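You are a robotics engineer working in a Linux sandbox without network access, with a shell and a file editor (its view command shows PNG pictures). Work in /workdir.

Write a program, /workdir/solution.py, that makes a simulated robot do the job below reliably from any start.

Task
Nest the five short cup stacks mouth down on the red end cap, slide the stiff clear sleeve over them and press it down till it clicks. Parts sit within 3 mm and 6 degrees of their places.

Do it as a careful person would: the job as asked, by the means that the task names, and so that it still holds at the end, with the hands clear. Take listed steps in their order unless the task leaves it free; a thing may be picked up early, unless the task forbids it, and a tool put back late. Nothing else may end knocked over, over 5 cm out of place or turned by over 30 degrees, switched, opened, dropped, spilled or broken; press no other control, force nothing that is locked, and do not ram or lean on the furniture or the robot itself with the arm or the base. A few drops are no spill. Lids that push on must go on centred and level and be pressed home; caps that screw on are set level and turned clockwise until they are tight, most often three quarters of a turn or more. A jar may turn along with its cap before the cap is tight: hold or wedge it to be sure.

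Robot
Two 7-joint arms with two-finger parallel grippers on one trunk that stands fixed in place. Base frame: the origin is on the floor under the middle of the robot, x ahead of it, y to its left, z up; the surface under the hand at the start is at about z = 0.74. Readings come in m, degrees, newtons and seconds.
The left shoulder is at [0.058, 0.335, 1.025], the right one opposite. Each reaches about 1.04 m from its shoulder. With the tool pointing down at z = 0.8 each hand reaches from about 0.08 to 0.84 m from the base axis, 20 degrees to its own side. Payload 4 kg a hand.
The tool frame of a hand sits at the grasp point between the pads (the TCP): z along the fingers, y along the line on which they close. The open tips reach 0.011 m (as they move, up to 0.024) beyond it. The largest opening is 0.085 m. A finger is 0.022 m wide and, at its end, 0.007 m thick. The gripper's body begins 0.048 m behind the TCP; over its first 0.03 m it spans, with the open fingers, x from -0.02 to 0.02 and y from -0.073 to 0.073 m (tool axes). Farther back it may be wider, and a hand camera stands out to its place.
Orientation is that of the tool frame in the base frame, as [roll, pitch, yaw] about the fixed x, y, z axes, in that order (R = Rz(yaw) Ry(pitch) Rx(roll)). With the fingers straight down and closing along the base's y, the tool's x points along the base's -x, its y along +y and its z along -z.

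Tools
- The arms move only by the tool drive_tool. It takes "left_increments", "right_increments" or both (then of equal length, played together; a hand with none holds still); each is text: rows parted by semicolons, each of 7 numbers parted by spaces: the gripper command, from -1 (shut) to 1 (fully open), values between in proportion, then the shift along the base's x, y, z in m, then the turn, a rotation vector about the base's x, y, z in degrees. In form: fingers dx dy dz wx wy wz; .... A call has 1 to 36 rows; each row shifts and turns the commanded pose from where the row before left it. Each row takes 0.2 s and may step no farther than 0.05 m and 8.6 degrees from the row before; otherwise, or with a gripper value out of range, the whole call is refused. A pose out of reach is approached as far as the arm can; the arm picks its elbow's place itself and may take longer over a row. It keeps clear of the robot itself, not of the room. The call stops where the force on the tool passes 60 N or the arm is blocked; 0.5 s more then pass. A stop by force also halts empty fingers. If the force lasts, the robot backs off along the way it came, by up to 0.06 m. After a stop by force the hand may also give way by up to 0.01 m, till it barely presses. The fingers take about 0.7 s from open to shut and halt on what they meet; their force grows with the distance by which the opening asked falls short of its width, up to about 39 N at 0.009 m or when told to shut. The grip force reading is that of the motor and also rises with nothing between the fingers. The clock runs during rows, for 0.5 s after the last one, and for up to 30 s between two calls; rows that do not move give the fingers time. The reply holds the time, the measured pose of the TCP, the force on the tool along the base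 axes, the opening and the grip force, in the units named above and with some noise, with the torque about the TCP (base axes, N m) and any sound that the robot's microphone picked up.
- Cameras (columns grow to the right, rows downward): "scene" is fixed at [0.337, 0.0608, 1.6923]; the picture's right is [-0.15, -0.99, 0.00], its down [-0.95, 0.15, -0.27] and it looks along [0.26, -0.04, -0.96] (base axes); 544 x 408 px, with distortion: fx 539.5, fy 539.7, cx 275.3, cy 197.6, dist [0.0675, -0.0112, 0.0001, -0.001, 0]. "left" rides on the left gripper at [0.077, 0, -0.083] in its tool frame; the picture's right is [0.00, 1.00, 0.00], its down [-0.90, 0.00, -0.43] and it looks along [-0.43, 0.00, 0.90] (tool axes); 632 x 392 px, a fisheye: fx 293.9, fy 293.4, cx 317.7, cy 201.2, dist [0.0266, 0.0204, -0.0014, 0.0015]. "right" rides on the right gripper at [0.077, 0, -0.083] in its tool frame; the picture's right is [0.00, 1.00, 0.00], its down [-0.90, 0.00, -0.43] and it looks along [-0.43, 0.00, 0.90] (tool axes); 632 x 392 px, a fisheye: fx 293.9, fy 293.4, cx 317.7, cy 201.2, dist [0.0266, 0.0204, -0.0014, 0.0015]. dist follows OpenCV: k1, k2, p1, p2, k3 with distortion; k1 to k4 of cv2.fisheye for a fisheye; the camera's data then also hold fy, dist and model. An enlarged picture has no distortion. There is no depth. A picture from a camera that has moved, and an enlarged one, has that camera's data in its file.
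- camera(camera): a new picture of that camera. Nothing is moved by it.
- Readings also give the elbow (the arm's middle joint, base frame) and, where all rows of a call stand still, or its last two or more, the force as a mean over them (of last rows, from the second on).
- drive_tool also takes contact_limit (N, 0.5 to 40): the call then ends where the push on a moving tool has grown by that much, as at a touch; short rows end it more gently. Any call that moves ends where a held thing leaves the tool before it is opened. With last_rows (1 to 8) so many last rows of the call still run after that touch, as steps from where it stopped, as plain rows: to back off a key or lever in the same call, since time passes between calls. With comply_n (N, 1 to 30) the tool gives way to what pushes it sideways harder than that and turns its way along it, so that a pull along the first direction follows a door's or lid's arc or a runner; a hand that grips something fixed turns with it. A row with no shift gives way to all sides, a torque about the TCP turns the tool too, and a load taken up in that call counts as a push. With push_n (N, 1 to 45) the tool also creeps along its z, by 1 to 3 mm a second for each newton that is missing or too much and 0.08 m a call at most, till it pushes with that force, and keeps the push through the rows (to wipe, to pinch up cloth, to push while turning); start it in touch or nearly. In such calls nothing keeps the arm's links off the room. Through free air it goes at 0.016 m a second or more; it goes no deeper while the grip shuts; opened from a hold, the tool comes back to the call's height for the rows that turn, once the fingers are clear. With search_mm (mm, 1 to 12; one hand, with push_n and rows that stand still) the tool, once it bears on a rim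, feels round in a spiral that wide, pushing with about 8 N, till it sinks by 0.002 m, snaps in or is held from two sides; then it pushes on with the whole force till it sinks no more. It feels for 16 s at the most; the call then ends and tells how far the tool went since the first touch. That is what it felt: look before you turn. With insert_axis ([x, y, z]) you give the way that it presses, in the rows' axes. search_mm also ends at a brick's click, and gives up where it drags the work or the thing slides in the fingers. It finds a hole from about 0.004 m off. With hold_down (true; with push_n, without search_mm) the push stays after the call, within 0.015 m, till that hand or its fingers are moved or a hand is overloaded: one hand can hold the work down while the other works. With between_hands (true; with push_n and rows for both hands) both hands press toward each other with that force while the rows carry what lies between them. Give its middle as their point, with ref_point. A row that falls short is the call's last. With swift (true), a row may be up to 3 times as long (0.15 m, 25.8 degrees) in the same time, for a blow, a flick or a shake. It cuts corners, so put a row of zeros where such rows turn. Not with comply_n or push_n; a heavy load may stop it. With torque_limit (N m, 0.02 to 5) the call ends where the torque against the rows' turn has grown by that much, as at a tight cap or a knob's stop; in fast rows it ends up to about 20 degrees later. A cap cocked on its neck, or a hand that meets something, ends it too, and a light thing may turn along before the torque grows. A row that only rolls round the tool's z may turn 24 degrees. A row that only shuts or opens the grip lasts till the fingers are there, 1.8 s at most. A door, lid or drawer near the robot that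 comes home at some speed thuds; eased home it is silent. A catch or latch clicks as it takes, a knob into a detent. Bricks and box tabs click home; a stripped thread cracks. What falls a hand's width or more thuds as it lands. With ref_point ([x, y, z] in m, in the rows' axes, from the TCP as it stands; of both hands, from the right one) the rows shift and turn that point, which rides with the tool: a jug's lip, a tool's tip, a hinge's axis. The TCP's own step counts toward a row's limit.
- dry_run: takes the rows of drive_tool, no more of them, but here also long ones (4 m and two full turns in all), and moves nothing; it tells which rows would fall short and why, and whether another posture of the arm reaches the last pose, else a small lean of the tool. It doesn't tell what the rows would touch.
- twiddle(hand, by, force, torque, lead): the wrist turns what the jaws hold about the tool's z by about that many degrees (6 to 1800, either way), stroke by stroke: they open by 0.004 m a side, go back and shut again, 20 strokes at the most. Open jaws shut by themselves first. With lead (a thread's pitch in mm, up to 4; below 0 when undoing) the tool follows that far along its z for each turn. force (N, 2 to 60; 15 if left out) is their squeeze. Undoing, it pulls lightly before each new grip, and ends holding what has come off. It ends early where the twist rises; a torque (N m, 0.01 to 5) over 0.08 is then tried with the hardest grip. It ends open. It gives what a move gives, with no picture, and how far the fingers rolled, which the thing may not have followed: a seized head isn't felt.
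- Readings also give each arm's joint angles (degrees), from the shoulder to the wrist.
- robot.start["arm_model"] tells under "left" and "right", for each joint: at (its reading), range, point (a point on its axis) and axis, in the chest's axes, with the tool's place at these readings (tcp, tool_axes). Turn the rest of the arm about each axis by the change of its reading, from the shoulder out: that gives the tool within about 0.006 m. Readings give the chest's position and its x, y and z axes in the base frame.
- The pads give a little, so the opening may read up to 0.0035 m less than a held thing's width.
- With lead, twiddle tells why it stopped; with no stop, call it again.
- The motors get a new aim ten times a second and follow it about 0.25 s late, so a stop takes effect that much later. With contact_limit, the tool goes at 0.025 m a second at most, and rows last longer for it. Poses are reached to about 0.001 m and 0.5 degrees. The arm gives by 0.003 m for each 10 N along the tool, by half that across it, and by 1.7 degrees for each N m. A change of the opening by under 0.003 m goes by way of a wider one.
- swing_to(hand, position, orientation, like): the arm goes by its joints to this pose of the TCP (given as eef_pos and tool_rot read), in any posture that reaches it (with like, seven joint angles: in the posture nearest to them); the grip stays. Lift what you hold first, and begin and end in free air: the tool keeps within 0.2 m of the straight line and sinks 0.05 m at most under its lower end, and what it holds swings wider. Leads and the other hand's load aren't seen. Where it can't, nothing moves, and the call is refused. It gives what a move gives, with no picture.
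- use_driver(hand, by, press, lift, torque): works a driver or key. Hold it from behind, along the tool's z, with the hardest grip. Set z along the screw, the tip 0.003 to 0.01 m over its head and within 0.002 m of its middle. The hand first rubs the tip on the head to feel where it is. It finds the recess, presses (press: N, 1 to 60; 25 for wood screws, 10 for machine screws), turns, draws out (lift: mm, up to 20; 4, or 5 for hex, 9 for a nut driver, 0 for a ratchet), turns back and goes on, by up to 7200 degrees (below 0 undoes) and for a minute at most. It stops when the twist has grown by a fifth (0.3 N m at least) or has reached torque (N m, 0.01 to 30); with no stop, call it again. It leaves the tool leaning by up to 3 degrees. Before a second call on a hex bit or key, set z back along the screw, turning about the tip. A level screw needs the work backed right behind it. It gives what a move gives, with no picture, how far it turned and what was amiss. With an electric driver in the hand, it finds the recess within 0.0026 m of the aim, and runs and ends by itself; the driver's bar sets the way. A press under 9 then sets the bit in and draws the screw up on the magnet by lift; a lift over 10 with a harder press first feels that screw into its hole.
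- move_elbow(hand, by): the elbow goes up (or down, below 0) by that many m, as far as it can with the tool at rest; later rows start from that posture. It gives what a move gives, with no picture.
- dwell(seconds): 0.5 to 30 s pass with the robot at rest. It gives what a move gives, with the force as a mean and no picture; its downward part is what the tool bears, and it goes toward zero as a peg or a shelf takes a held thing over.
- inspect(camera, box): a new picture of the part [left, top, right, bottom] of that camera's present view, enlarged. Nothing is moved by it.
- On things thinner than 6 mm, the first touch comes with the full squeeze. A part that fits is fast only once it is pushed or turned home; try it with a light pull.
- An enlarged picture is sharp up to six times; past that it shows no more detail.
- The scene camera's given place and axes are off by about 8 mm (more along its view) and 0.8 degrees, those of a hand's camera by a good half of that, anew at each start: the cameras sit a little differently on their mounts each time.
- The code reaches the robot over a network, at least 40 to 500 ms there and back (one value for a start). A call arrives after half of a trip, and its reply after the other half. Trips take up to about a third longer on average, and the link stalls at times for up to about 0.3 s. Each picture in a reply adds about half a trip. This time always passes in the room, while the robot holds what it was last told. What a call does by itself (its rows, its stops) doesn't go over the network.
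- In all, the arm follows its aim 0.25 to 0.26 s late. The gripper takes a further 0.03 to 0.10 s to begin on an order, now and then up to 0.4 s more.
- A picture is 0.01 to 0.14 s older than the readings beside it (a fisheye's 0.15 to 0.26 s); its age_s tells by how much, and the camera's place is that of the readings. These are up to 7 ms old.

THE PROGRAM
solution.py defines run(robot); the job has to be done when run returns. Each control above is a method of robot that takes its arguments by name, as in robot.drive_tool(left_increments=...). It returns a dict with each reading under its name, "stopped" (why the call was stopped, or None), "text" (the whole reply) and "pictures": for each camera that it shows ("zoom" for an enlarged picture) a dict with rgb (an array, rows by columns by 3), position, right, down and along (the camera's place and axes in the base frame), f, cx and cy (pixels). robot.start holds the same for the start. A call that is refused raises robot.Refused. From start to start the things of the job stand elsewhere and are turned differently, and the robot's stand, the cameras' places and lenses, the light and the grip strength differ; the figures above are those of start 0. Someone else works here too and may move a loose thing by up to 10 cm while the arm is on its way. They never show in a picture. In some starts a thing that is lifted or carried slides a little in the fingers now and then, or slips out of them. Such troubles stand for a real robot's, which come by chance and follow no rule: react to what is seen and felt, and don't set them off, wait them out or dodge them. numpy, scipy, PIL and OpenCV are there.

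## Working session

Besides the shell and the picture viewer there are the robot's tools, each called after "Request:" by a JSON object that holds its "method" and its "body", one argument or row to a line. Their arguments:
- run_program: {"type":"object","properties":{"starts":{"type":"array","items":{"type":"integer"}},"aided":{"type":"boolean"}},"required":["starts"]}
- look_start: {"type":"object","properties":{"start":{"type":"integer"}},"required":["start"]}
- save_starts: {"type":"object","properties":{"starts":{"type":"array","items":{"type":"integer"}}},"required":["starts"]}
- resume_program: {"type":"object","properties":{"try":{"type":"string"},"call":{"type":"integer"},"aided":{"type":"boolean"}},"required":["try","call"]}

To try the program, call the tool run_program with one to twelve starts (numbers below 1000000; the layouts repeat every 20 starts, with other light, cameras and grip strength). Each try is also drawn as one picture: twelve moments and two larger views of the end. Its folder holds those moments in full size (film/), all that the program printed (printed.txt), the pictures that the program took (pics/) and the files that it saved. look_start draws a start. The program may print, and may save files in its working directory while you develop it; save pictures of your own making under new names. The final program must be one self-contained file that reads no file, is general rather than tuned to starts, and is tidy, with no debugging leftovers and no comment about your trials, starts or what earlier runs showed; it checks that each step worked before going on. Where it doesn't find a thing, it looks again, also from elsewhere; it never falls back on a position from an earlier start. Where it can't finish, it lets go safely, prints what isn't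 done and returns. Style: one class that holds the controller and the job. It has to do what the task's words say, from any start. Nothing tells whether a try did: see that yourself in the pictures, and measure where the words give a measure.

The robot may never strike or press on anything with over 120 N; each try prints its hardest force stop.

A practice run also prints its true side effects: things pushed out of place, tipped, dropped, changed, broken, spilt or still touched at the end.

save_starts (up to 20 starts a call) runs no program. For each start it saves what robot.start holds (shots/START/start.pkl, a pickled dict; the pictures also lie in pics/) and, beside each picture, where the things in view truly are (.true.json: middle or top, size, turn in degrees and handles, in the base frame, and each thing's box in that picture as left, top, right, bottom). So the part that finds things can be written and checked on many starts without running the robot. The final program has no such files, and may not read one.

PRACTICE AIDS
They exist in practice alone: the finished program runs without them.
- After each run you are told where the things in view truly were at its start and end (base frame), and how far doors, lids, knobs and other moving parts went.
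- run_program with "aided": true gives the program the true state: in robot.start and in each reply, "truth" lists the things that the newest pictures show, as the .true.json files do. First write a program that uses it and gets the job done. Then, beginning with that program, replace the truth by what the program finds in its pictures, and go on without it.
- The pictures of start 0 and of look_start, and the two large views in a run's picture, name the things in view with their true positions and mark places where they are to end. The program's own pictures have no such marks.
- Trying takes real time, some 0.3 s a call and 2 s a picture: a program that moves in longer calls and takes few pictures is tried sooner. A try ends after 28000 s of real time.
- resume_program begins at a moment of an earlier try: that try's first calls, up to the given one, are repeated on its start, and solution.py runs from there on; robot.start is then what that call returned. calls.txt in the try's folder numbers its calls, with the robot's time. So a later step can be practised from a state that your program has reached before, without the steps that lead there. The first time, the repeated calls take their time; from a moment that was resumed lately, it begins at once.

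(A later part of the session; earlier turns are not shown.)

```bash
cd /workdir/dev; sed -n 900,1330p prog.py
```

```text
        azimuth = bearing(at - shoulder(hand))
        side = unit(np.cross(UP, part.axis) + 1e-6 * heading(azimuth + 90))
        frame = np.stack([np.cross(side, part.axis), side, part.axis], axis=1)
        floor = self.table + 0.0035 + length(FLANGE) * (apart(at, self.cap) < 0.12)
        points = np.vstack([hand_points(grip.wide), hand_points(grip.tight)])
        easiest = attitude(azimuth, 35)
        best = Choice(np.inf, Pose(at, easiest))
        for spin in range(-180, 180, 15):
            turn = frame @ attitude(spin, lean)
            swing = angle_between(easiest, turn)
            if swing > freedom or turn[2, 2] > -0.5 or abs(turn[2, 1]) > grip.steepest:
                continue
            pose = drawn_back(Pose(at, turn), grip.standoff)
            back = max(0, floor - pose.at[2] - (points @ turn[2]).min()) / -turn[2, 2]
            pose = drawn_back(pose, back)
            above = no_lower(raised(pose, headroom), self.table + OVER_PARTS)
            strain = stretch(hand, above)
            cramped = min(stretch(hand, between(pose, above, share)) for share in (0, 0.4, 0.7, 1))
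            if LEAST_STRETCH < cramped and strain < 1 and back < tip_length(grip.tight) - 0.007:
                gap = self.clearance([pose], grip.wide, things)
                cost = ((swing / 45) ** 2 + 2 * ramp(strain, 0.88, 1) + 6 * ramp(gap, 0.025, 0) ** 2
                        + 300 * back)
                if gap > LEAST_GAP and cost < best.cost:
                    best = Choice(cost, pose)
        return best

    def plans(self, part, goals, grips, freedom=76):
        """The ways to take a part to any of the goals, best first."""
        plans, things = [], self.obstacles(part)
        for hand, grip in product(SIDES, grips):
            for lean in grip.leans:
                cost, pick = self.best_pose(hand, part, grip, lean, 0.07, things, freedom)
                tries = sum(apart(pose.at, pick.at) < 0.01
                            and angle_between(pose.turn, pick.turn) < 6 for pose in self.tried)
                cost += (abs(abs(lean) - grip.leans[0]) / 10 + 0.2 * (hand != self.hand)
                         + 8 * max(0, -SIDES[hand] * part.top[1]) + tries ** 2)
                for goal in goals if cost < np.inf else ():
                    on_cap = apart(goal.top, self.cap) < 0.01
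                    headroom = length(part.shape) + 0.02 if on_cap else 0.07
                    place = self.best_pose(hand, goal, grip, lean, headroom, things, freedom)
                    plans.append(Plan(cost + place.cost, hand, grip, part, pick, goal, place.pose))
        return sorted((plan for plan in plans if plan.cost < np.inf), key=lambda plan: plan.cost)

    def plan_next_part(self):
        """How to fit the stack nearest to the cap, or at last the sleeve; None if none can be."""
        if self.nested < STACKS:
            goal = Part(STACK, self.seat(self.nested), UP)
        else:
            goal = Part(SLEEVE, self.cap + (length(SLEEVE) - SEAT_DEPTH) * UP, UP)
        parts = [part for part in self.parts if part.shape is goal.shape]
        if not parts:
            raise RuntimeError(f"a {goal.shape.name} is missing")
        for part in sorted(filter(stands, parts), key=lambda part: apart(part.top, self.cap)):
            for plan in self.plans(part, [goal], [TOP_GRIPS[part.shape]]):
                return plan
        return None

    def plan_rearranging(self, part):
        """How to stand a part on a free place, or else to lay it where that will be easier."""
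        shape, grip = part.shape, TOP_GRIPS[part.shape]
        if stands(part):
            options = [([UP], [grip])]
        else:
            laying_grips = [grip._replace(leans=TURNING_LEANS), MOUTH_GRIPS[shape]]
            options = [([UP], [grip._replace(leans=RIGHTING_LEANS)]),
                       ([axis for axis in lying_axes(shape, 10) if axis[0] < 0], laying_grips)]
            if apart(middle_of(part), self.cap) < 0.14 and abs(part.axis[2]) < 0.9:
                options.append(([part.axis], laying_grips))
        for axes, grips in options:
            goals = self.free_places(shape, axes, [0.15, 0.2, 0.25], 0.035)
            goals = [goal for goal in goals if self.spares_pile(part, goal)]
            goals.sort(key=lambda goal: apart(middle_of(goal), middle_of(part)) + goal.top[0])
            plans = self.plans(part, goals[:6 * len(axes)], grips, 76 if stands(part) else 140)
            for plan in filter(self.can_follow, plans[:15]):
                return plan
        return None

    def plan_dragging(self, part):
        """How to draw a lying part out of a tight spot. Pulled near its end, it would tip up."""
        steps = [distance * heading(bearing(part.axis) + swerve) for distance, swerve
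                 in product((0, 0.06, 0.12, 0.18), (0, 180, 15, 165, -15, -165))]
        for lead, step in product((0, 0.12, 0.2), steps):
            corner, goal = (part._replace(top=part.top + by) for by in (step, step + OFF_THE_CARD))
            if not (self.spares_pile(part, corner) and self.is_free(goal, 0.025, part)):
                continue
            depth = length(part.shape) * (0.5 - lead * np.sign(step @ part.axis))
            grip = WEDGE_GRIPS[part.shape]._replace(depth=depth)
            for plan in self.plans(part, [goal], [grip], 140):
                path = sweep([plan.pick, Pose(plan.pick.at + step, plan.pick.turn)])
                gap = self.clearance(path, grip.wide, self.obstacles(part))
                if gap > 0 and self.can_follow(plan):
                    return plan
        return None

    def spares_pile(self, part, goal):
        """Whether a part goes straight to a goal without coming over the pile."""
        points = np.linspace(*(np.linspace(end.top, mouth(end), 9) for end in (part, goal)), 20)
        distances = apart(points, self.cap)
        return distances.min() > min(distances[0].min() - 0.003, 0.07)

    def can_follow(self, plan):
        """Ask the robot whether the joints of an arm allow all the turns of a plan."""
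        height = self.table + OVER_PARTS
        path = [self.pose_of(plan.hand), no_lower(plan.pick, height), plan.pick,
                raised(plan.pick, 0.07), raised(plan.place, 0.05), plan.place,
                no_lower(plan.place, height)]
        steps = [step_between(*leg) / 6 for leg in zip(path, path[1:])]
        rows = self.rows_for(plan.hand, np.repeat(steps, 6, axis=0))
        return "fall short" not in self.robot.dry_run(**rows)["text"]

    def free_places(self, shape, axes, distances, margin):
        """The ways for a part to rest clear of everything, at some distances from the cap."""
        foot = at_height(self.cap, self.table)
        places = [resting(shape, foot + distance * direction, axis)
                  for axis, distance, direction in product(axes, distances, compass(20))]
        return [place for place in places if self.is_free(place, margin)]

    def is_free(self, place, margin, ignored=None):
        """Whether a part at some place is clear of the table's edge and of everything on it."""
        points = hull(place)
        gaps = [distance_to(thing, points) for thing in self.obstacles(ignored)]
        gaps += [read_map(self.room, points), points[:, 0] - self.front - 0.01]
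        return np.min(gaps) > margin

    # ---- Looking ----

    def find_cap(self):
        for (x, y), hand in product(((0.55, 0.1), (0.62, 0.0), (0.5, 0.25), (0.66, 0.2)), SIDES):
            self.use(hand)
            at = np.array([x, SIDES[hand] * y, self.table + OVER_CARDS])
            self.move(Pose(at, attitude(0, 30)))
            guess = spot_cap(self.sight())
            share, cap = find_ring(self.zoom(guess, 0.058), CAP.ring, guess, UP, 0.02, 0.02)
            if share > 0.6:
                return cap
        raise RuntimeError("the end cap is nowhere to be seen")

    def calibrate(self, cap):
        """Find the cap's place, and how each camera sits on its mount, from many looks."""
        def misfit(unknowns):
            errors = dict(zip(SIDES, unknowns[3:].reshape(2, 6)))
            misses = []
            for hand, turn, origin, ray in looks:
                shift, twist = errors[hand].reshape(2, 3) @ turn.T
                miss = origin + shift + turned(ray, twist) - unknowns[:3]
                misses.append((miss - 0.6 * (miss @ unit(ray)) * unit(ray)) / 0.0004)
            return np.concatenate([*misses, unknowns[3:] / np.tile(np.repeat([0.01, 1], 3), 2)])

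        looks = []
        for hand in sorted(SIDES, key=lambda hand: hand != self.hand):
            self.use(hand)
            looks += self.looks_at_cap(cap)
        fit = least_squares(misfit, np.r_[cap, np.zeros(12)], loss="soft_l1", x_scale="jac")
        self.mount_errors = dict(zip(SIDES, fit.x[3:].reshape(2, 6)))
        self.cap = self.pile = fit.x[:3]
        self.table = self.cap[2] - length(CAP)

    def looks_at_cap(self, cap):
        """Measure the cap from several sides. Gives hand, attitude, camera's place and ray."""
        looks = []
        for swing, lean, back, aside, height in CAP_LOOKS:
            azimuth = bearing(cap - shoulder(self.hand)) + swing * SIDES[self.hand]
            at = cap - back * heading(azimuth) + aside * SIDES[self.hand] * heading(azimuth + 90)
            pose = Pose(at_height(at, self.table + height), attitude(azimuth, lean))
            if stretch(self.hand, pose) < 1 and len(looks) < 7:
                self.move(pose)
                view = self.zoom(cap, 0.055)
                share, middle = find_ring(view, CAP.ring, cap, UP, 0.02, 0.02)
                if share > 0.75:
                    looks.append((self.hand, self.pose.turn, view.origin, middle - view.origin))
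        if len(looks) < 4:
            raise RuntimeError(f"the {self.hand} camera has too few clear looks at the cap")
        return looks

    def survey(self):
        """Find the loose parts and the room round them; look again unless all of them stand."""
        sights, cells = [], map_points(self.table)
        wanted = {STACK: STACKS - self.nested, SLEEVE: 1}
        for further, wider in ((0, 1), (0.06, 0.6)):
            for hand in sorted(SIDES, key=lambda hand: hand != self.hand):
                self.use(hand)
                for ahead, aside, lean in STATIONS:
                    at = self.cap + [ahead + further, SIDES[hand] * aside * wider, 0]
                    self.travel(Pose(at_height(at, self.table + OVER_CARDS), attitude(0, lean)))
                    sights.append(self.sight())
            bare = bare_table(sights, cells)
            off = distance_transform_edt(~bare) * MAP_CELL + (apart(cells, self.cap) < 0.05)
            found = (find_parts(sights, STACK, cells[~bare & (off < 0.045)], wanted[STACK])
                     + find_parts(sights, SLEEVE, cells[off < 0.045 + further], wanted[SLEEVE]))
            # A stack hardly stands out against a card, but it hides cells that were bare before.
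            covered = binary_opening(self.ever_bare & ~bare, np.ones((5, 5)))
            if covered.any() and wanted[STACK]:
                found += [(score + 0.15, part)
                          for score, part in find_parts(sights, STACK, cells[covered], 1)]
            self.ever_bare |= bare
            self.parts = choose_parts(found, wanted)
            self.room, self.front = free_room(self.ever_bare, cells, self.obstacles())
            if sum(map(stands, self.parts)) == sum(wanted.values()):
                return

    def check_parts(self):
        """Make sure that no part in view has left its place."""
        sight = self.sight()
        for part in filter(stands, self.parts):
            ring = part.shape.ring
            edge = part.top + SPOKES @ across(part.axis) * (ring.inner + ring.outer) / 2
            if sample(sight.blue, project(sight.view, edge)).mean() > 0.6:
                raise RuntimeError(f"a {part.shape.name} is no longer where it was")

    def measure_load(self):
        """See how the load, held over the pile, sits in the fingers.

        The sleeve's mouth and the pile, which may have been nudged, show through its clear top.
        The palm shades half of the ring on a top, so that ring is not trusted to tell a height.
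        """
        shape, top, axis = in_base(self.load, self.pose)
        if shape is STACK:
            top = self.locate("held stack", shape.ring, top, axis, 0.012, 0, self.pose.turn[:, 1])
        else:
            guess = top - SLEEVE_MOUTH.depth * axis
            rim = self.locate("sleeve's mouth", SLEEVE_MOUTH, guess, axis, 0.018, 0.02)
            top = top + (rim - guess) @ axis * axis
            axis = unit(self.locate("sleeve's top", shape.ring, top, axis, 0.012, 0.004) - rim)
            top = rim + SLEEVE_MOUTH.depth * axis
            self.pile = self.locate("pile", STACK.ring, self.pile, UP, 0.008, 0)
        self.load = in_tool(Part(shape, top, axis), self.pose)

    def inspect_pile(self, turn=None):
        """Look down on the cap to see what is on it, and tamp a stack that has not gone home."""
        for may_tamp in (True, False):
            self.look_at_pile(turn)
            if self.sleeved or self.pile[2] < self.cap[2] + 0.02:
                count = STACKS * self.sleeved
                break
            level = 1 + (self.pile[2] - self.seat(0)[2]) / PITCH
            count = min(round(level), STACKS)
            if not may_tamp or (count <= self.nested and abs(level - count) * PITCH < 0.004):
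                break
            self.press_pile(5)
        self.nested = count

    def look_at_pile(self, turn):
        """Measure the uppermost ring on the cap: the sleeve's, a stack's or the cap's own."""
        top = self.seat(self.nested - 1)
        at = at_height(self.cap, max(self.table + OVER_PARTS, top[2] + 0.07))
        if turn is None:
            turn = attitude(bearing(at - shoulder(self.hand)), 36)
        self.opening = max(self.opening, TOP_GRIPS[STACK].wide)
        guesses = [(STACK, self.seat(below) + 0.008 * UP) for below in range(STACKS)]
        guesses.sort(key=lambda guess: abs(guess[1][2] - top[2]))
        guesses.insert(len(guesses) * bool(self.nested), (CAP, self.cap))
        if self.nested == STACKS and not self.parts:
            guesses.insert(0, (SLEEVE, self.cap + (length(SLEEVE) - SEAT_DEPTH + 0.008) * UP))
        for back, reach in ((0, 0.01), (0.03, 0.018)):
            self.travel(drawn_back(Pose(at, turn), back), at[2])
            for shape, guess in guesses:
                view = self.zoom(guess, shape.ring.outer + reach + 0.012)
                share, middle = find_ring(view, shape.ring, guess, UP, reach, 0.016)
                if share > 0.6 and shows_red(view, middle) == (shape is CAP):
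                    self.pile, self.sleeved = middle, self.clicked or shape is SLEEVE
                    return
        raise RuntimeError("the top of the pile cannot be made out")

    def locate(self, name, ring, centre, axis, reach, rise, squeeze=None):
        """The middle of a ring that has to be near centre."""
        view = self.zoom(centre, ring.outer + reach + 0.006)
        share, middle = find_ring(view, ring, centre, axis, reach, rise, squeeze)
        if share < RING_SEEN:
            raise RuntimeError(f"the {name} is not where it should be")
        return middle

    def sight(self):
        """A wide picture, with the fingers and whatever is known of the pile left out."""
        view = self.corrected(self.robot.camera(camera=self.hand)["pictures"][self.hand])
        solids = [self.pose.at + box @ self.pose.turn.T for box in finger_boxes(self.opening)]
        if self.cap is not None:
            solids += [hull(part) for part in self.fixtures() if part.shape is not FLANGE]
        seen = unhidden(view, solids)
        if self.hand not in self.table_colours:
            self.table_colours[self.hand] = table_colour(view, seen)
        return sight_of(view, seen, self.table_colours[self.hand])

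    def zoom(self, centre, radius):
        """An enlarged picture of what lies within radius of a point."""
        first, then = self.first_views[self.hand]
        moved = self.pose.turn @ then.turn.T
        wide = first._replace(origin=self.pose.at + moved @ (first.origin - then.at),
                              axes=first.axes @ moved.T)
        last_pixel = np.array(first.rgb.shape[1::-1]) - 1
        half = radius * wide.focal[0] / np.linalg.norm(centre - wide.origin)
        half = int(np.clip(half, 40, last_pixel.min() // 2))
        middle = np.clip(project(wide, centre), half, last_pixel - half).astype(int)
        box = np.r_[middle - half, middle + half].tolist()
        return self.corrected(self.robot.inspect(camera=self.hand, box=box)["pictures"]["zoom"])

    def corrected(self, picture):
        """A picture's view with the error of the camera's mount taken out."""
        view = view_of(picture)
        shift, twist = self.mount_errors[self.hand].reshape(2, 3) @ self.pose.turn.T
        return view._replace(origin=view.origin + shift, axes=turned(view.axes.T, twist).T)

    # ---- Moving ----

    def pose_of(self, hand):
        turn = Rotation.from_euler("xyz", self.readings[hand + "_tool_rot"], degrees=True)
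        return Pose(np.array(self.readings[hand + "_eef_pos"]), turn.as_matrix())

    @property
    def pose(self):
        return self.pose_of(self.hand)

    def wound_up(self, degrees):
        """Whether a rolling joint of the arm is further than this from the middle of its range."""
        return np.abs(self.readings[self.hand + "_joint angles"][::2]).max() > degrees

    def use(self, hand):
        if hand != self.hand or self.wound_up(110):
            self.park()
        self.hand = hand

    def park(self):
        """Take the hand aside, and there swing the arm to a posture with room at every joint."""
        self.opening = FULL_OPENING
        at = np.array([0.43, 0.47 * SIDES[self.hand], self.table + OVER_CARDS + 0.01])
        rest = attitude(0, 3)
        try:
            turn = rest if angle_between(rest, self.pose.turn) < 160 else self.pose.turn
            self.travel(Pose(at, turn), self.table + OVER_PARTS)
        except RuntimeError:
            if self.readings["stopped"] or self.pose.at[2] < self.table + OVER_PARTS - 0.01:
                raise
        if self.wound_up(45):
            angles = Rotation.from_matrix(rest).as_euler("xyz", degrees=True)
            self.readings = self.robot.swing_to(hand=self.hand, position=at.tolist(),
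                                                orientation=angles.tolist(), like=REST_POSTURE)

    def travel(self, goal, lowest=0.0):
        """Go to a pose by the lowest path that is clear, straight or round a corner."""
        start = self.pose
        if self.room is not None:
            for pose in self.route(start, goal, max(lowest, min(start.at[2], goal.at[2]))):
                if min(np.linalg.norm(pose.at - end.at) for end in (self.pose, goal)) > 0.004:
                    self.move(pose)
        self.move(goal)

    def route(self, start, goal, lowest):
        """The lowest path within reach that is clear, or else the clearest."""
        turn = between(start, goal, 0.5).turn
        corners = [Pose(np.array([first.at[0], second.at[1], 0]), turn)
                   for first, second in ((start, goal), (goal, start))]
        ways = [(start, goal), *((start, corner, goal) for corner in corners)]
        best_gap, best_path = -1, [no_lower(pose, lowest) for pose in ways[0]]
        for height, stops in product(np.arange(lowest, lowest + 0.25, 0.02), ways):
            path = [no_lower(pose, height) for pose in stops]
            poses = sweep(path)
            if all(LEAST_STRETCH - 0.01 < stretch(self.hand, pose) < 1.01 for pose in poses):
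                gap = self.clearance(poses, self.opening, self.obstacles())
                if gap > 0.012:
                    return path
                if gap > best_gap + 0.002 or best_gap < 0.001:
                    best_gap, best_path = gap, path
        if self.load and 0 <= best_gap < 0.001:
            raise RuntimeError(f"there is no clear way for the {self.load.shape.name}")
        return best_path

    def settle(self, goal):
        """Trim the hand's pose until it is right to within a millimetre."""
        for _ in range(3):
            if np.linalg.norm(goal.at - self.pose.at) > 0.001:
                self.move(goal, pace=0.005)

    def move(self, goal, pace=None, **options):
        """Go straight to a pose, and make sure that the hand got there."""
        for _ in range(2):
            stopped = self.shift(goal, pace or (0.025 if self.load else 0.04), **options)
            if stopped:
                raise RuntimeError(f"the {self.hand} hand was stopped: {stopped}")
            miss = np.linalg.norm(goal.at - self.pose.at)
            if miss < 0.005 and angle_between(self.pose.turn, goal.turn) < 3:
                return
        raise RuntimeError(f"the {self.hand} hand fell short of its goal")

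    def shift(self, goal, pace, **options):
        """Drive toward a pose in rows no longer than pace. Gives the reason if it was stopped."""
        step = step_between(self.pose, goal)
        count = int(max(np.linalg.norm(step[:3]) / pace, np.linalg.norm(step[3:]) / 7)) + 1
        return self.drive([step / count] * count + [np.zeros(6)], **options)

    def set_opening(self, width):
        self.opening = width
        self.drive([np.zeros(6)] * 4)

    def rows_for(self, hand, steps):
        """The argument of a call that takes a hand through some steps."""
        fingers = 2 * self.opening / FULL_OPENING - 1
        rows = (" ".join(f"{value:.5f}" for value in (fingers, *step)) for step in steps)
        return {hand + "_increments": "; ".join(rows)}

    def drive(self, steps, **options):
        for first in range(0, len(steps), 36):
            rows = self.rows_for(self.hand, steps[first:first + 36])
            self.readings = self.robot.drive_tool(**rows, **options)
            self.listen()
            stopped = self.readings["stopped"]
            if stopped and "left the tool" in stopped and self.load:
                name, self.load = self.load.shape.name, None
                raise RuntimeError(f"the {name} slipped out of the fingers")
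            if stopped:
                return stopped
        return None

    def listen(self):
        """Note the click of the sleeve in its cap."""
        if self.nested == STACKS and "snap" in str(self.readings.get("heard")):
            self.sleeved = self.clicked = True


def run(robot):
    CupSleever(robot).run()
```

```bash
cd /workdir; ls; d=$(ls -d */031_start343* 2>/dev/null); echo $d; ls $d; cat $d/printed.txt | head -50; cat dev/harness.py
```

```text
dev
pics
runs
shots
solution.py
start0
runs/031_start343
calls.txt
film
film.png
log.pkl
pics
printed.txt
rings.pkl
solution.py
trace.txt
Setback: a cup stack is no longer where it was.
Setback: the cup stack slipped out of the fingers.
Done: the stacks are nested on the cap and the sleeve has clicked home.


# ======== development harness (not part of the final program) ========
import pickle as _pickle, time as _time, traceback as _tb, sys as _sys
np.set_printoptions(precision=1, suppress=True, linewidth=200)
_T = open('trace.txt', 'w'); _LOG = []; _RINGS = []; _STATE = {'truth': {}, 'n': 0, 't': 0}
def _w(*a): print(f"[{_STATE['n']:3d} {_STATE['t']:5.1f}]", *a, file=_T); _T.flush()
def _pack(o):
    o = dict(o)
    if o.get('pictures'):
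        o['pictures'] = {k: dict(p, rgb=cv2.imencode('.png', p['rgb'], [16, 1])[1]) for k, p in o['pictures'].items()}
    return o
class _Robot:
    def __init__(s, r):
        s.r = r; s.start = r.start
        if 'left' not in (s.start.get('pictures') or {}) or 'right' not in s.start['pictures']:
            s.start = dict(r.dwell(seconds=0.5)); s.start['pictures'] = {h: r.camera(camera=h)['pictures'][h] for h in SIDES}
        s.Refused = r.Refused; _LOG.append(('start', {}, _pack(s.start))); s._tr(s.start)
    def _tr(s, o):
        if o.get('pictures') and o.get('truth') is not None: 
            _STATE['truth'] = o['truth']
            _STATE.setdefault('all', {}).update({tuple(np.round(t['centre'], 2)): t for t in o['truth'] if 'five' in t['name'] or 'clear' in t['name']})
    def __getattr__(s, name):
        def call(**kw):
            _STATE['n'] += 1
            o = getattr(s.r, name)(**kw); _LOG.append((name, kw, _pack(o))); s._tr(o)
            _STATE['t'] = o.get('time', _STATE['t'])
            if name == 'drive_tool' and (o['stopped'] or o.get('heard')):
                h = 'left' if 'left_increments' in kw else 'right'
                _w('   !', o.get('heard'), (o['stopped'] or '')[:70], o[h + '_eef_pos'], o[h + '_ft_force'])
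            if name == 'dry_run': _w('   dry', o['text'][:140])
            if name == 'swing_to': _w('   swing', kw['hand'], o[kw['hand'] + '_joint angles'], o['stopped'])
            return o
        return call
def _near(p, names):
    best = None
    for t in _STATE['truth'] or []:
        if any(n in t['name'] for n in names):
            top = np.array([*t['centre'][:2], t['foot_top_z'][1]])
            if best is None or np.linalg.norm(top - p) < np.linalg.norm(best[0] - p): best = (top, t['tilt'])
    return '' if best is None else f'err {(p - best[0]) * 1e3} tilt {best[1]}'
_fr = find_ring
def find_ring(view, ring, centre, axis, reach, rise, squeeze=None):
    q, m = _fr(view, ring, centre, axis, reach, rise, squeeze)
    name = {STACK.ring: 'five', SLEEVE.ring: 'clear', CAP.ring: 'end cap'}.get(ring, 'mouth')
    _w(f'   ring {name:7s}{"S" if squeeze is not None else " "} q={q:.2f} d={(m - centre) * 1e3}', _near(m, [name]), '<-', _sys._getframe(2).f_code.co_name, _sys._getframe(3).f_code.co_name)
    tops = [(np.array([*t['centre'][:2], t['foot_top_z'][1]]), t['tilt']) for t in _STATE['truth'] or [] if (name if name != 'mouth' else 'clear') in t['name']]
    _RINGS.append(dict(n=_STATE['n'], view=tuple(view._replace(rgb=None)), name=name, centre=centre, axis=axis, reach=reach, rise=rise, squeeze=squeeze, q=q, m=m,
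                       true=min(tops, key=lambda t: np.linalg.norm(t[0] - m), default=None), by=_sys._getframe(2).f_code.co_name + '/' + _sys._getframe(3).f_code.co_name))
    return q, m
_po = polish
def polish(*a):
    s, p = _po(*a); _w(f'   cand {p.shape.name} {s:.2f} {np.round(p.top * 1e3)} {p.axis}'); return s, p
def _wrap(name, after=None):
    f = getattr(CupSleever, name, None)
    if f is None: return
    def g(self, *a, **k):
        _w(name, self.hand, 'nested', self.nested)
        try: r = f(self, *a, **k)
        except Exception as e:
            if not getattr(e, '_seen', 0): _w('   EXC', repr(e)); e._seen = 1
            raise
        if after: _w('  ', after(self, r, *a))
        return r
    setattr(CupSleever, name, g)
def _pl(s, p, *a):
    if p is not None and not (stands(p.part) and stands(p.goal)): _w('   tipped', p.part.axis * 10, '->', p.goal.top * 1e3, p.goal.axis * 10, 'grip', p.grip.depth, 'z', p.pick.turn[:, 2] * 10, p.place.turn[:, 2] * 10, 'x', p.pick.turn[:, 0] * 10, p.place.turn[:, 0] * 10)
    if p is None: return 'no plan'
    return f"plan {p.hand} cost {p.cost:.1f} top {p.part.top * 1e3} az {bearing(p.pick.turn[:, 2]):.0f}/{bearing(p.place.turn[:, 2]):.0f} lean {np.degrees(np.arccos(-p.pick.turn[2, 2])):.0f}"
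def _gr(s, r, *a): return f"width {s.readings[s.hand + '_grip_width']} force {s.readings[s.hand + '_grasp_force']} joints {s.readings[s.hand + '_joint angles']}"
_wrap('calibrate', lambda s, r, *a: f"cap {s.cap * 1e3} " + ' '.join(f'{e[:3] * 1e3} {np.round(e[3:] * 10)}' for e in s.mount_errors.values()))
_wrap('plan_next_part', _pl); _wrap('plan_rearranging', _pl); _wrap('plan_dragging', _pl); _wrap('drag'); _wrap('pick', _gr)
_wrap('fit', lambda s, r, plan, *a: f"above home {(in_base(s.load, s.pose).top[2] - plan.goal.top[2]) * 1e3:.1f} " + _gr(s, r))
_wrap('inspect_pile', lambda s, r, *a: f"nested {s.nested} sleeved {s.sleeved} pile-cap {(s.pile - s.cap) * 1e3}")
_wrap('measure_load', lambda s, r, *a: f"axis {in_base(s.load, s.pose).axis * 57.3}")
_wrap('survey', lambda s, r, *a: 'SEEN ' + ' '.join(f"{p.shape.name[0]}{np.round(middle_of(p) * 1e3).astype(int)}@{bearing(p.axis):.0f}/{p.axis[2]:.1f}" for p in s.parts if not stands(p)) + f' n={len(s.parts)} TRUE ' + ' '.join(f"{t['name'][0]}{t['centre']}/{t['tilt']}" for t in _STATE['all'].values() if t['tilt'] > 2))
_sv = CupSleever.survey
def _survey(self):
    _STATE['all'] = {}; return _sv(self)
CupSleever.survey = _survey
for _n in ('carry_to_cap', 'put_down', 'press_pile', 'rearrange', 'back_off', 'work'): _wrap(_n)
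def run(robot):
    t = _time.process_time()
    try:
        c = CupSleever(_Robot(robot)); c.run()
    except Exception:
        _w(_tb.format_exc()); print('CRASH', _tb.format_exc()[-300:])
    _w('cpu', _time.process_time() - t)
    _pickle.dump(_LOG, open('log.pkl', 'wb')); _pickle.dump(_RINGS, open('rings.pkl', 'wb'))
```

```bash
cd /workdir/runs/031_start343; grep -v "ring \|cand " trace.txt | sed -n 30,200p | cut -c1-230
```

```text
[ 81 178.9] inspect_pile left nested 1
[ 83 184.0]    nested 1 sleeved False pile-cap [-0.1 -0.3 52.4]
[ 83 184.0] survey left nested 1
[ 96 208.1]    SEEN  n=5 TRUE 
[ 96 208.1] rearrange right nested 1
[ 96 208.1] plan_next_part right nested 1
[ 96 208.1]    plan left cost 0.7 top [604.8  25.6 806. ] az -30/-63 lean 30
[ 96 208.1] pick right nested 1
[107 242.8]    width 0.0416 force 6.0 joints [29.0, 43.8, 0.0, 102.0, -6.0, 4.2, 6.7]
[107 242.8] carry_to_cap left nested 1
[107 242.8] fit left nested 1
[109 247.2] measure_load left nested 1
[110 247.2]    axis [-0.4 -0.2 57.3]
[117 264.4]    above home 0.5 width 0.0424 force 7.6 joints [15.0, 56.4, -21.4, 70.2, -1.8, 31.3, 41.2]
[120 271.3] inspect_pile left nested 2
[122 272.8]    nested 2 sleeved False pile-cap [ 1.2 -0.  74.3]
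[122 272.8] plan_next_part left nested 2
[122 272.8]    plan left cost 4.0 top [ 583.2 -300.8  806. ] az -50/-48 lean 38
[122 272.8] pick left nested 2
[132 292.9]    width 0.0411 force 4.3 joints [49.7, 61.6, -1.3, 63.5, 2.8, 16.7, -1.8]
[132 292.9] carry_to_cap left nested 2
[135 301.1] fit left nested 2
[137 306.4] measure_load left nested 2
[138 306.4]    axis [ 0.   0.  57.3]
[145 323.5]    above home -0.5 width 0.0422 force 5.8 joints [16.2, 50.9, -20.1, 84.3, 4.6, 10.8, 19.8]
[148 329.2] inspect_pile left nested 3
[150 330.6]    nested 3 sleeved False pile-cap [ 0.2  0.8 95.3]
[150 330.6] plan_next_part left nested 3
[150 330.6]    plan left cost 0.5 top [664.8 187.6 806. ] az -14/-63 lean 30
[150 330.6] pick left nested 3
[159 348.7]    width 0.0416 force 5.8 joints [12.9, 43.6, -0.6, 102.2, -0.5, 4.3, 1.2]
[159 348.7] carry_to_cap left nested 3
[160 350.4]    ! None stopped in row 4 (left hand): the held thing left the tool; the comman [0.6651, 0.1441, 0.802] [-0.4, 1.3, -1.3]
[160 350.4]    EXC RuntimeError('the cup stack slipped out of the fingers')
[160 350.4] back_off left nested 3
[160 350.4] put_down left nested 3
[165 362.3] work left nested 3
[165 362.3] inspect_pile left nested 3
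[167 367.4]    nested 3 sleeved False pile-cap [ 0.1  0.6 95.2]
[167 367.4] survey left nested 3
[180 391.8]    SEEN  n=3 TRUE 
[180 391.8] rearrange right nested 3
[180 391.8] plan_next_part right nested 3
[180 391.8]    plan left cost 0.7 top [652. 154. 806.] az -17/-63 lean 30
[180 391.8] pick right nested 3
[192 426.4]    width 0.041 force 5.6 joints [17.1, 43.2, 0.9, 103.3, -9.1, 3.6, 9.3]
[192 426.4] carry_to_cap left nested 3
[193 429.2] fit left nested 3
[195 433.8] measure_load left nested 3
[196 433.8]    axis [ 0.   0.1 57.3]
[203 450.0]    ! None stopped in row 6 (left hand): the force on the tool changed by as much [0.6707, -0.0636, 0.8684] [0.1, -0.3, 0.7]
[203 450.0]    above home 4.0 width 0.0414 force 6.3 joints [11.7, 54.0, -29.1, 68.9, 9.2, 36.0, 32.4]
[206 455.6] inspect_pile left nested 4
[208 457.1]    nested 4 sleeved False pile-cap [  0.8   1.8 116.3]
[208 457.1] plan_next_part left nested 4
[208 457.1]    no plan
[208 457.1] rearrange left nested 4
[209 462.6] plan_rearranging left nested 4
[210 462.6]    dry every row is in reach
[210 462.6]    plan right cost 0.2 top [ 634.8 -157.2  897. ] az 17/25 lean 40
[210 462.6] pick left nested 4
[222 485.3]    width 0.0562 force 13.3 joints [15.3, 32.1, -1.3, 113.7, 1.8, -5.9, -0.5]
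[222 485.3] put_down right nested 4
[226 493.7]    ! None stopped in row 11 (right hand): the force on the tool changed by as mu [0.5264, -0.1095, 0.8729] [0.2, -0.3, 0.0]
[229 499.4] work right nested 4
[229 499.4] inspect_pile right nested 4
[231 501.4]    nested 4 sleeved False pile-cap [  0.4   0.6 116.9]
[231 501.4] survey right nested 4
[244 524.4]    SEEN  n=2 TRUE 
[244 524.4] rearrange left nested 4
[244 524.4] plan_next_part left nested 4
[244 524.4]    no plan
[244 524.4] rearrange left nested 4
[245 537.9] plan_rearranging left nested 4
[246 537.9]    dry every row is in reach
[246 537.9]    plan right cost 0.2 top [ 526. -110.  897.] az 26/34 lean 40
[246 537.9] pick left nested 4
[257 559.3]    width 0.0564 force 13.9 joints [14.9, 26.3, -12.9, 128.4, -19.5, -15.1, 21.6]
[257 559.3] put_down right nested 4
[259 564.8]    ! None stopped in row 11 (right hand): the force on the tool changed by as mu [0.5274, -0.0191, 0.8723] [0.8, -0.2, -0.8]
[262 570.7] work right nested 4
[262 570.7] inspect_pile right nested 4
[264 572.7]    nested 4 sleeved False pile-cap [  0.4   0.7 116.9]
[264 572.7] survey right nested 4
[272 590.2]    swing right [-20.8, 10.0, 1.2, 91.2, -1.3, 76.3, 22.2] None
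[278 598.9]    SEEN  n=2 TRUE 
[278 598.9] rearrange left nested 4
[278 598.9] plan_next_part left nested 4
[278 598.9]    no plan
[278 598.9] rearrange left nested 4
[279 613.7] plan_rearranging left nested 4
[280 613.7]    dry every row is in reach
[280 613.7]    plan left cost 0.2 top [528.  -17.2 897. ] az -37/-44 lean 40
[280 613.7] pick left nested 4
[290 634.4]    width 0.0564 force 13.3 joints [38.7, 30.5, 3.0, 117.0, 11.1, -7.8, -11.1]
[290 634.4] put_down left nested 4
[292 639.5]    ! None stopped in row 11 (left hand): the force on the tool changed by as muc [0.529, -0.1124, 0.8747] [-0.9, -0.3, 0.8]
[295 645.3] work left nested 4
[295 645.3] inspect_pile left nested 4
[297 648.3]    nested 4 sleeved False pile-cap [  0.8   1.8 116.1]
[297 648.3] survey left nested 4
[310 671.3]    SEEN  n=2 TRUE 
[310 671.3] rearrange right nested 4
[310 671.3] plan_next_part right nested 4
[310 671.3]    no plan
[310 671.3] rearrange right nested 4
[311 684.5] plan_rearranging right nested 4
[312 684.5]    dry every row is in reach
[312 684.5]    plan right cost 1.0 top [ 528.8 -112.   897. ] az 25/34 lean 40
[312 684.5] pick right nested 4
[323 705.8]    width 0.0563 force 13.7 joints [21.9, 25.2, -3.3, 128.5, -3.0, -13.6, 3.9]
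[323 705.8] put_down right nested 4
[325 711.0]    ! None stopped in row 11 (right hand): the force on the tool changed by as mu [0.53, -0.0199, 0.8752] [0.4, 0.0, 0.7]
[328 716.6] work right nested 4
[328 716.6] inspect_pile right nested 4
[330 718.7]    nested 4 sleeved False pile-cap [  0.5   1.1 117. ]
[330 718.7] survey right nested 4
[344 743.8]    SEEN  n=2 TRUE 
[344 743.8] rearrange left nested 4
[344 743.8] plan_next_part left nested 4
[344 743.8]    no plan
[344 743.8] rearrange left nested 4
[345 758.2] plan_rearranging left nested 4
[346 758.2]    dry every row is in reach
[346 758.2]    plan right cost 0.2 top [531.2 -18.  897. ] az 34/25 lean 40
[346 758.2] pick left nested 4
[357 780.4]    width 0.0561 force 13.8 joints [27.7, 29.4, -7.4, 119.8, -20.8, -9.4, 22.7]
[357 780.4] put_down right nested 4
[359 785.6]    ! None stopped in row 10 (right hand): the force on the tool changed by as mu [0.5271, -0.1115, 0.8726] [-0.4, -0.3, 0.8]
[362 791.4] work right nested 4
[362 791.4] inspect_pile right nested 4
[364 793.4]    nested 4 sleeved False pile-cap [  0.6   1.  116.9]
[364 793.4] survey right nested 4
[372 811.4]    swing right [-18.4, 9.8, 3.8, 91.5, -1.6, 76.1, 22.7] None
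[378 820.5]    SEEN  n=2 TRUE 
[378 820.5] rearrange left nested 4
[378 820.5] plan_next_part left nested 4
[378 820.5]    no plan
[378 820.5] rearrange left nested 4
[379 834.1] plan_rearranging left nested 4
[380 834.1]    dry every row is in reach
[380 834.1]    plan left cost 0.9 top [ 528. -112.  897.] az -44/-49 lean 40
[380 834.1] pick left nested 4
[391 856.9]    width 0.0563 force 13.0 joints [43.5, 35.7, 0.4, 104.9, -6.6, -0.4, 7.0]
[391 856.9] put_down left nested 4
[393 862.3]    ! None stopped in row 11 (left hand): the force on the tool changed by as muc [0.5532, -0.2249, 0.8737] [0.0, -0.5, 0.9]
[396 868.0] work left nested 4
[396 868.0] inspect_pile left nested 4
[398 870.4]    nested 4 sleeved False pile-cap [  0.8   1.3 116.1]
[398 870.4] survey left nested 4
[406 888.7]    swing left [-18.6, 9.6, 3.8, 91.7, -1.7, 75.7, 22.7] None
[412 896.8]    SEEN  n=2 TRUE 
[412 896.8] rearrange right nested 4
[412 896.8] plan_next_part right nested 4
[412 896.8]    no plan
[412 896.8] rearrange right nested 4
[413 909.9] plan_rearranging right nested 4
[414 909.9]    dry every row is in reach
[414 909.9]    plan right cost 0.0 top [ 554. -224.  897.] az 13/34 lean 40
[414 909.9] pick right nested 4
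[424 929.6]    width 0.0562 force 13.1 joints [3.5, 25.1, -9.9, 130.5, -11.3, -15.6, 14.0]
[424 929.6] put_down right nested 4
[426 936.0]    ! None stopped in row 11 (right hand): the force on the tool changed by as mu [0.5288, -0.018, 0.8732] [-0.2, 0.8, 0.3]
[429 941.7] work right nested 4
[429 941.7] inspect_pile right nested 4
[431 943.8]    nested 4 sleeved False pile-cap [  0.4   0.9 116.8]
[431 943.8] survey right nested 4
[439 961.3]    swing right [-20.0, 10.0, 2.2, 91.3, -1.7, 76.2, 22.5] None
[445 970.2]    SEEN  n=2 TRUE 
[445 970.2] rearrange left nested 4
[445 970.2] plan_next_part left nested 4
```

View /workdir/runs/031_start343/film.png

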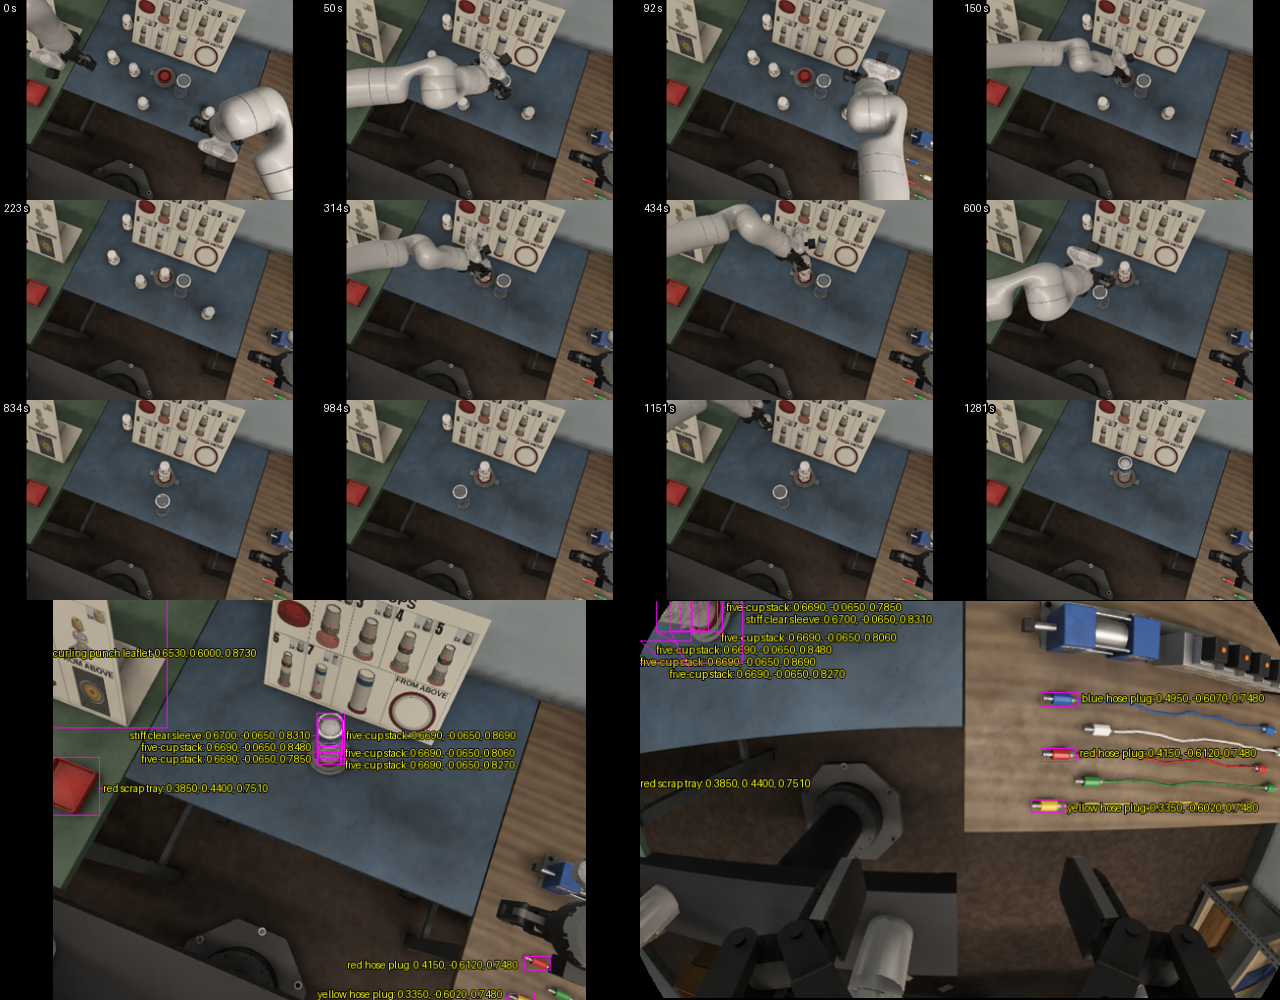

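```bash
cd /workdir/runs/031_start343; grep -v "ring " trace.txt | sed -n 1,45p | cut -c1-200; echo ...; grep -v "ring " trace.txt | tail -75 | cut -c1-200; cat ../../dev/t13.py; cat ../../dev/replay.py
```

```text
[  0   0.0] work None nested 0
[  2  12.2]    swing left [-23.0, 9.9, -1.4, 91.1, -1.0, 76.2, 22.0] None
[  4  22.6]    swing right [-23.4, 10.1, -2.0, 90.9, -0.7, 76.4, 21.6] None
[  8  27.4] calibrate left nested 0
[ 24  61.0]    swing left [-21.2, 9.8, 0.8, 91.3, -1.5, 76.0, 22.4] None
[ 38  85.3]    cap [670.3 -64.7 764. ] [-1.7 -2.1 -4.9] [-5.  1. -6.] [ 3.  -0.4 -3. ] [-2. -1.  1.]
[ 38  85.3] survey right nested 0
[ 51 108.5]    cand cup stack 0.95 [519. -24. 806.] [0. 0. 1.]
[ 51 108.5]    cand cup stack 0.97 [645.  74. 806.] [0. 0. 1.]
[ 51 108.5]    cand cup stack 0.89 [664. 186. 806.] [0. 0. 1.]
[ 51 108.5]    cand cup stack 0.85 [ 583. -302.  806.] [0. 0. 1.]
[ 51 108.5]    cand cup stack 0.64 [855. 200. 806.] [0. 0. 1.]
[ 51 108.5]    cand cup stack 0.22 [804. 125. 806.] [0. 0. 1.]
[ 51 108.5]    cand cup stack 0.24 [ 805. -251.  806.] [0. 0. 1.]
[ 51 108.5]    cand cup stack 0.21 [ 510. -498.  806.] [0. 0. 1.]
[ 51 108.5]    cand cup stack 0.01 [898. 197. 758.] [ 1.   0.  -0.1]
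[ 51 108.5]    cand cup stack 0.30 [ 798. -271.  758.] [ 0.  -1.  -0.1]
[ 51 108.5]    cand cup stack 0.21 [778. 127. 758.] [-1.   0.  -0.1]
[ 51 108.5]    cand cup stack 0.20 [777. -79. 758.] [-1.  -0.  -0.1]
[ 51 108.5]    cand cup stack 0.28 [794.  62. 758.] [-0.1 -1.  -0.1]
[ 51 108.5]    cand cup stack 0.21 [568. 360. 758.] [ 1.  -0.  -0.1]
[ 51 108.5]    cand cup stack 0.22 [543. 359. 758.] [ 1.  -0.1 -0.1]
[ 51 108.5]    cand cup stack 0.15 [ 540. -485.  758.] [ 1.   0.  -0.1]
[ 51 108.5]    cand sleeve 0.82 [ 634. -157.  897.] [0. 0. 1.]
[ 51 108.5]    cand sleeve 0.15 [ 605. -116.  897.] [0. 0. 1.]
[ 51 108.5]    cand sleeve 0.14 [453. 316. 897.] [0. 0. 1.]
[ 51 108.5]    cand sleeve 0.13 [ 682. -148.  897.] [0. 0. 1.]
[ 51 108.5]    SEEN  n=6 TRUE 
[ 51 108.5] rearrange left nested 0
[ 51 108.5] plan_next_part left nested 0
[ 51 108.5]    plan left cost 0.8 top [645.2  74.  806. ] az -24/-48 lean 30
[ 51 108.5] pick left nested 0
[ 60 136.4]    width 0.0415 force 5.8 joints [19.3, 45.3, -6.6, 98.5, 33.8, 7.6, -31.3]
[ 60 136.4] carry_to_cap left nested 0
[ 61 138.6] fit left nested 0
[ 63 142.5] measure_load left nested 0
[ 64 142.5]    axis [-0.1 -0.1 57.3]
[ 68 152.6]    ! None stopped in row 7 (left hand): the force on the tool changed by as much [0.6692, -0.0648, 0.8014] [1.5, 0.2, 0.7]
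[ 68 152.6]    above home -0.1 width 0.0423 force 6.8 joints [12.0, 59.1, -33.9, 75.9, 41.5, 26.0, -9.6]
[ 71 159.0] inspect_pile left nested 1
[ 73 160.6]    nested 1 sleeved False pile-cap [-0.3 -0.  52.7]
[ 73 160.6] plan_next_part left nested 1
[ 73 160.6]    plan left cost 0.7 top [518.8 -24.  806. ] az -38/-63 lean 30
[ 73 160.6] pick left nested 1
[ 76 165.9]    EXC RuntimeError('a cup stack is no longer where it was')
...
[477 1042.8]    cand cup stack 0.22 [ 622. -498.  806.] [0. 0. 1.]
[477 1042.8]    cand cup stack 0.06 [898. 192. 758.] [ 1.  -0.1 -0.1]
[477 1042.8]    cand cup stack 0.27 [ 797. -272.  758.] [-0.  -1.  -0.1]
[477 1042.8]    cand cup stack 0.25 [795. 140. 758.] [-0.   1.  -0.1]
[477 1042.8]    cand cup stack 0.20 [779. -81. 758.] [-1.  -0.2 -0.1]
[477 1042.8]    cand sleeve 0.77 [ 529. -111.  897.] [0. 0. 1.]
[477 1042.8]    cand sleeve 0.11 [526. -59. 897.] [0. 0. 1.]
[477 1042.8]    cand sleeve 0.12 [487. 143. 897.] [0. 0. 1.]
[477 1042.8]    cand sleeve 0.11 [ 545. -156.  897.] [0. 0. 1.]
[477 1042.8]    SEEN  n=2 TRUE 
[477 1042.8] rearrange right nested 4
[477 1042.8] plan_next_part right nested 4
[477 1042.8]    no plan
[477 1042.8] rearrange right nested 4
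[478 1056.5] plan_rearranging right nested 4
[479 1056.5]    dry every row is in reach
[479 1056.5]    plan left cost 2.1 top [ 528.8 -110.8  897. ] az -43/-37 lean 40
[479 1056.5] pick right nested 4
[490 1079.1]    width 0.0564 force 13.2 joints [42.4, 35.6, -0.8, 105.0, -10.6, -0.5, 10.9]
[490 1079.1] put_down left nested 4
[492 1084.4]    ! None stopped in row 10 (left hand): the force on the tool changed by as muc [0.5283, -0.0185, 0.8746] [-0.4, -0.1, 0.2]
[495 1090.0] work left nested 4
[495 1090.0] inspect_pile left nested 4
[497 1092.2]    nested 4 sleeved False pile-cap [  0.9   1.6 116.4]
[497 1092.2] survey left nested 4
[505 1110.8]    swing left [-20.0, 10.0, 2.5, 91.2, -1.8, 76.3, 22.8] None
[511 1118.8]    cand cup stack 0.67 [854. 199. 806.] [0. 0. 1.]
[511 1118.8]    cand cup stack 0.22 [805. 125. 806.] [0. 0. 1.]
[511 1118.8]    cand cup stack 0.22 [ 805. -251.  806.] [0. 0. 1.]
[511 1118.8]    cand cup stack 0.26 [804.  13. 806.] [0. 0. 1.]
[511 1118.8]    cand cup stack 0.07 [898. 192. 758.] [ 1.  -0.1 -0.1]
[511 1118.8]    cand cup stack 0.29 [ 797. -271.  758.] [-0.  -1.  -0.1]
[511 1118.8]    cand cup stack 0.23 [802. 146. 758.] [ 0.1  1.  -0.1]
[511 1118.8]    cand cup stack 0.20 [777. -85. 758.] [-1.  -0.  -0.1]
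[511 1118.8]    cand sleeve 0.73 [528. -16. 897.] [0. 0. 1.]
[511 1118.8]    cand sleeve 0.14 [486. 144. 897.] [0. 0. 1.]
[511 1118.8]    cand sleeve 0.12 [546. -64. 897.] [0. 0. 1.]
[511 1118.8]    cand sleeve 0.11 [ 442. -454.  897.] [0. 0. 1.]
[511 1118.8]    cand cup stack 0.09 [531. -20. 806.] [0. 0. 1.]
[511 1118.8]    cand cup stack -0.35 [526. -36. 806.] [0. 0. 1.]
[511 1118.8]    cand cup stack -0.35 [526. -36. 806.] [0. 0. 1.]
[511 1118.8]    cand cup stack -0.35 [526. -36. 806.] [0. 0. 1.]
[511 1118.8]    cand cup stack -0.29 [512. -61. 758.] [-0.3 -0.9 -0.1]
[511 1118.8]    cand cup stack -0.59 [494. -42. 758.] [-0.9 -0.3 -0.1]
[511 1118.8]    cand cup stack -0.59 [494. -42. 758.] [-0.9 -0.3 -0.1]
[511 1118.8]    cand cup stack -0.59 [494. -42. 758.] [-0.9 -0.3 -0.1]
[511 1118.8]    SEEN  n=2 TRUE 
[511 1118.8] rearrange right nested 4
[511 1118.8] plan_next_part right nested 4
[511 1118.8]    plan left cost 7.0 top [854.  198.8 806. ] az -40/-33 lean 30
[511 1118.8] pick right nested 4
[523 1155.0]    width 0.0416 force 6.1 joints [-4.4, 68.3, -21.3, 46.4, 1.4, 42.7, 39.3]
[523 1155.0] carry_to_cap left nested 4
[527 1163.3] fit left nested 4
[529 1168.3] measure_load left nested 4
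[530 1168.3]    axis [-0.1 -0.1 57.3]
[537 1185.1]    ! None stopped in row 6 (left hand): the force on the tool changed by as much [0.6694, -0.0642, 0.8888] [-0.5, -0.1, -0.2]
[537 1185.1]    above home 3.5 width 0.0421 force 7.0 joints [31.7, 45.9, -1.8, 74.9, 2.0, 29.4, -1.1]
[540 1190.6] inspect_pile left nested 5
[542 1192.1]    nested 5 sleeved False pile-cap [  0.2   0.5 137.5]
[542 1192.1] plan_next_part left nested 5
[542 1192.1]    plan right cost 1.2 top [528.  -16.4 897. ] az 34/24 lean 40
[543 1197.5] inspect_pile right nested 5
[545 1201.5]    nested 5 sleeved False pile-cap [  0.   -0.3 137.7]
[545 1201.5] pick right nested 5
[554 1218.7]    width 0.0563 force 13.4 joints [30.3, 29.1, -3.4, 120.4, -3.8, -9.2, 5.4]
[554 1218.7] carry_to_cap right nested 5
[555 1220.5] fit right nested 5
[557 1225.4] measure_load right nested 5
[560 1225.4]    axis [ 0.1 -0.1 57.3]
[576 1268.7]    ! snap  [0.6695, -0.0649, 0.885] [0.5, -0.5, 2.7]
[576 1268.7]    above home 0.1 width 0.0563 force 13.7 joints [24.0, 37.7, 1.1, 100.7, -27.0, 2.0, 27.1]
[579 1274.5] inspect_pile right nested 5
[581 1276.0]    nested 5 sleeved True pile-cap [ -0.4  -0.4 145.2]
[582 1281.1] cpu 145.722797937
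import pickle,sys,time
from prog import *
import prog
np.set_printoptions(precision=3,suppress=True,linewidth=200)
for i in map(int,sys.argv[1:]):
    n,c,si,cap,T=pickle.load(open(f'/tmp/sv/{i:02d}.pkl','rb')); sights=[Sight(View(*s[0]),*s[1:]) for s in si]
    C=CupSleever.__new__(CupSleever); C.cap=cap; C.table=cap[2]-.025; C.nested=sum(apart(t['centre'],cap)<0.03 and 'five' in t['name'] for t in T); C.load=None; C.tried=[]; C.hand='left'; C.can_follow=lambda p:True; C.ever_bare=None
    cells=map_points(C.table); bare=bare_table(sights,cells); near=(distance_transform_edt(~bare)*MAP_CELL<0.045)&(apart(cells,cap)>0.05)
    W={STACK:5-C.nested,SLEEVE:1}
    C.parts=choose_parts(find_parts(sights,STACK,cells[near&~bare],W[STACK])+find_parts(sights,SLEEVE,cells[near],1),W)
    C.room,C.front=free_room(bare,cells,C.parts+C.fixtures())
    for p in C.parts:
        if stands(p): continue
        print(n,c,'cap',cap,p.shape.name,middle_of(p),bearing(p.axis))
        for f in (C.plan_rearranging,C.plan_dragging):
            t=time.time(); q=f(p); print('  ',f.__name__,q and (q.hand,round(q.cost,1),q.grip.depth,'to',middle_of(q.goal),q.goal.axis,'z',q.pick.turn[:,2],q.place.turn[:,2],'x',q.pick.turn[:,0],q.place.turn[:,0]),f'{time.time()-t:.0f}s')
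"""python3 replay.py RUNDIR [solution]: feeds the logged replies to a solution; writes into RUNDIR/replay"""
import sys,pickle,os,cv2,numpy as np
def unpack(o):
    o=dict(o)
    if o.get('pictures'): o['pictures']={k:dict(p,rgb=cv2.imdecode(p['rgb'],1)) for k,p in o['pictures'].items()}
    return o
class Fake:
    class Refused(Exception): pass
    def __init__(s,log): s.log=log; s.i=0; s.start=unpack(log[0][2])
    def __getattr__(s,name):
        def call(**kw):
            s.i+=1; n,k,o=s.log[s.i]
            assert n==name,(s.i,n,name)
            return unpack(o)
        return call
if __name__=='__main__':
    d=os.path.abspath(sys.argv[1]); log=pickle.load(open(d+'/log.pkl','rb')); src=open(sys.argv[2] if len(sys.argv)>2 else '/workdir/solution.py').read()
    os.makedirs(d+'/replay',exist_ok=True); os.chdir(d+'/replay'); g={'__name__':'x'}; exec(src,g); g['run'](Fake(log))
```

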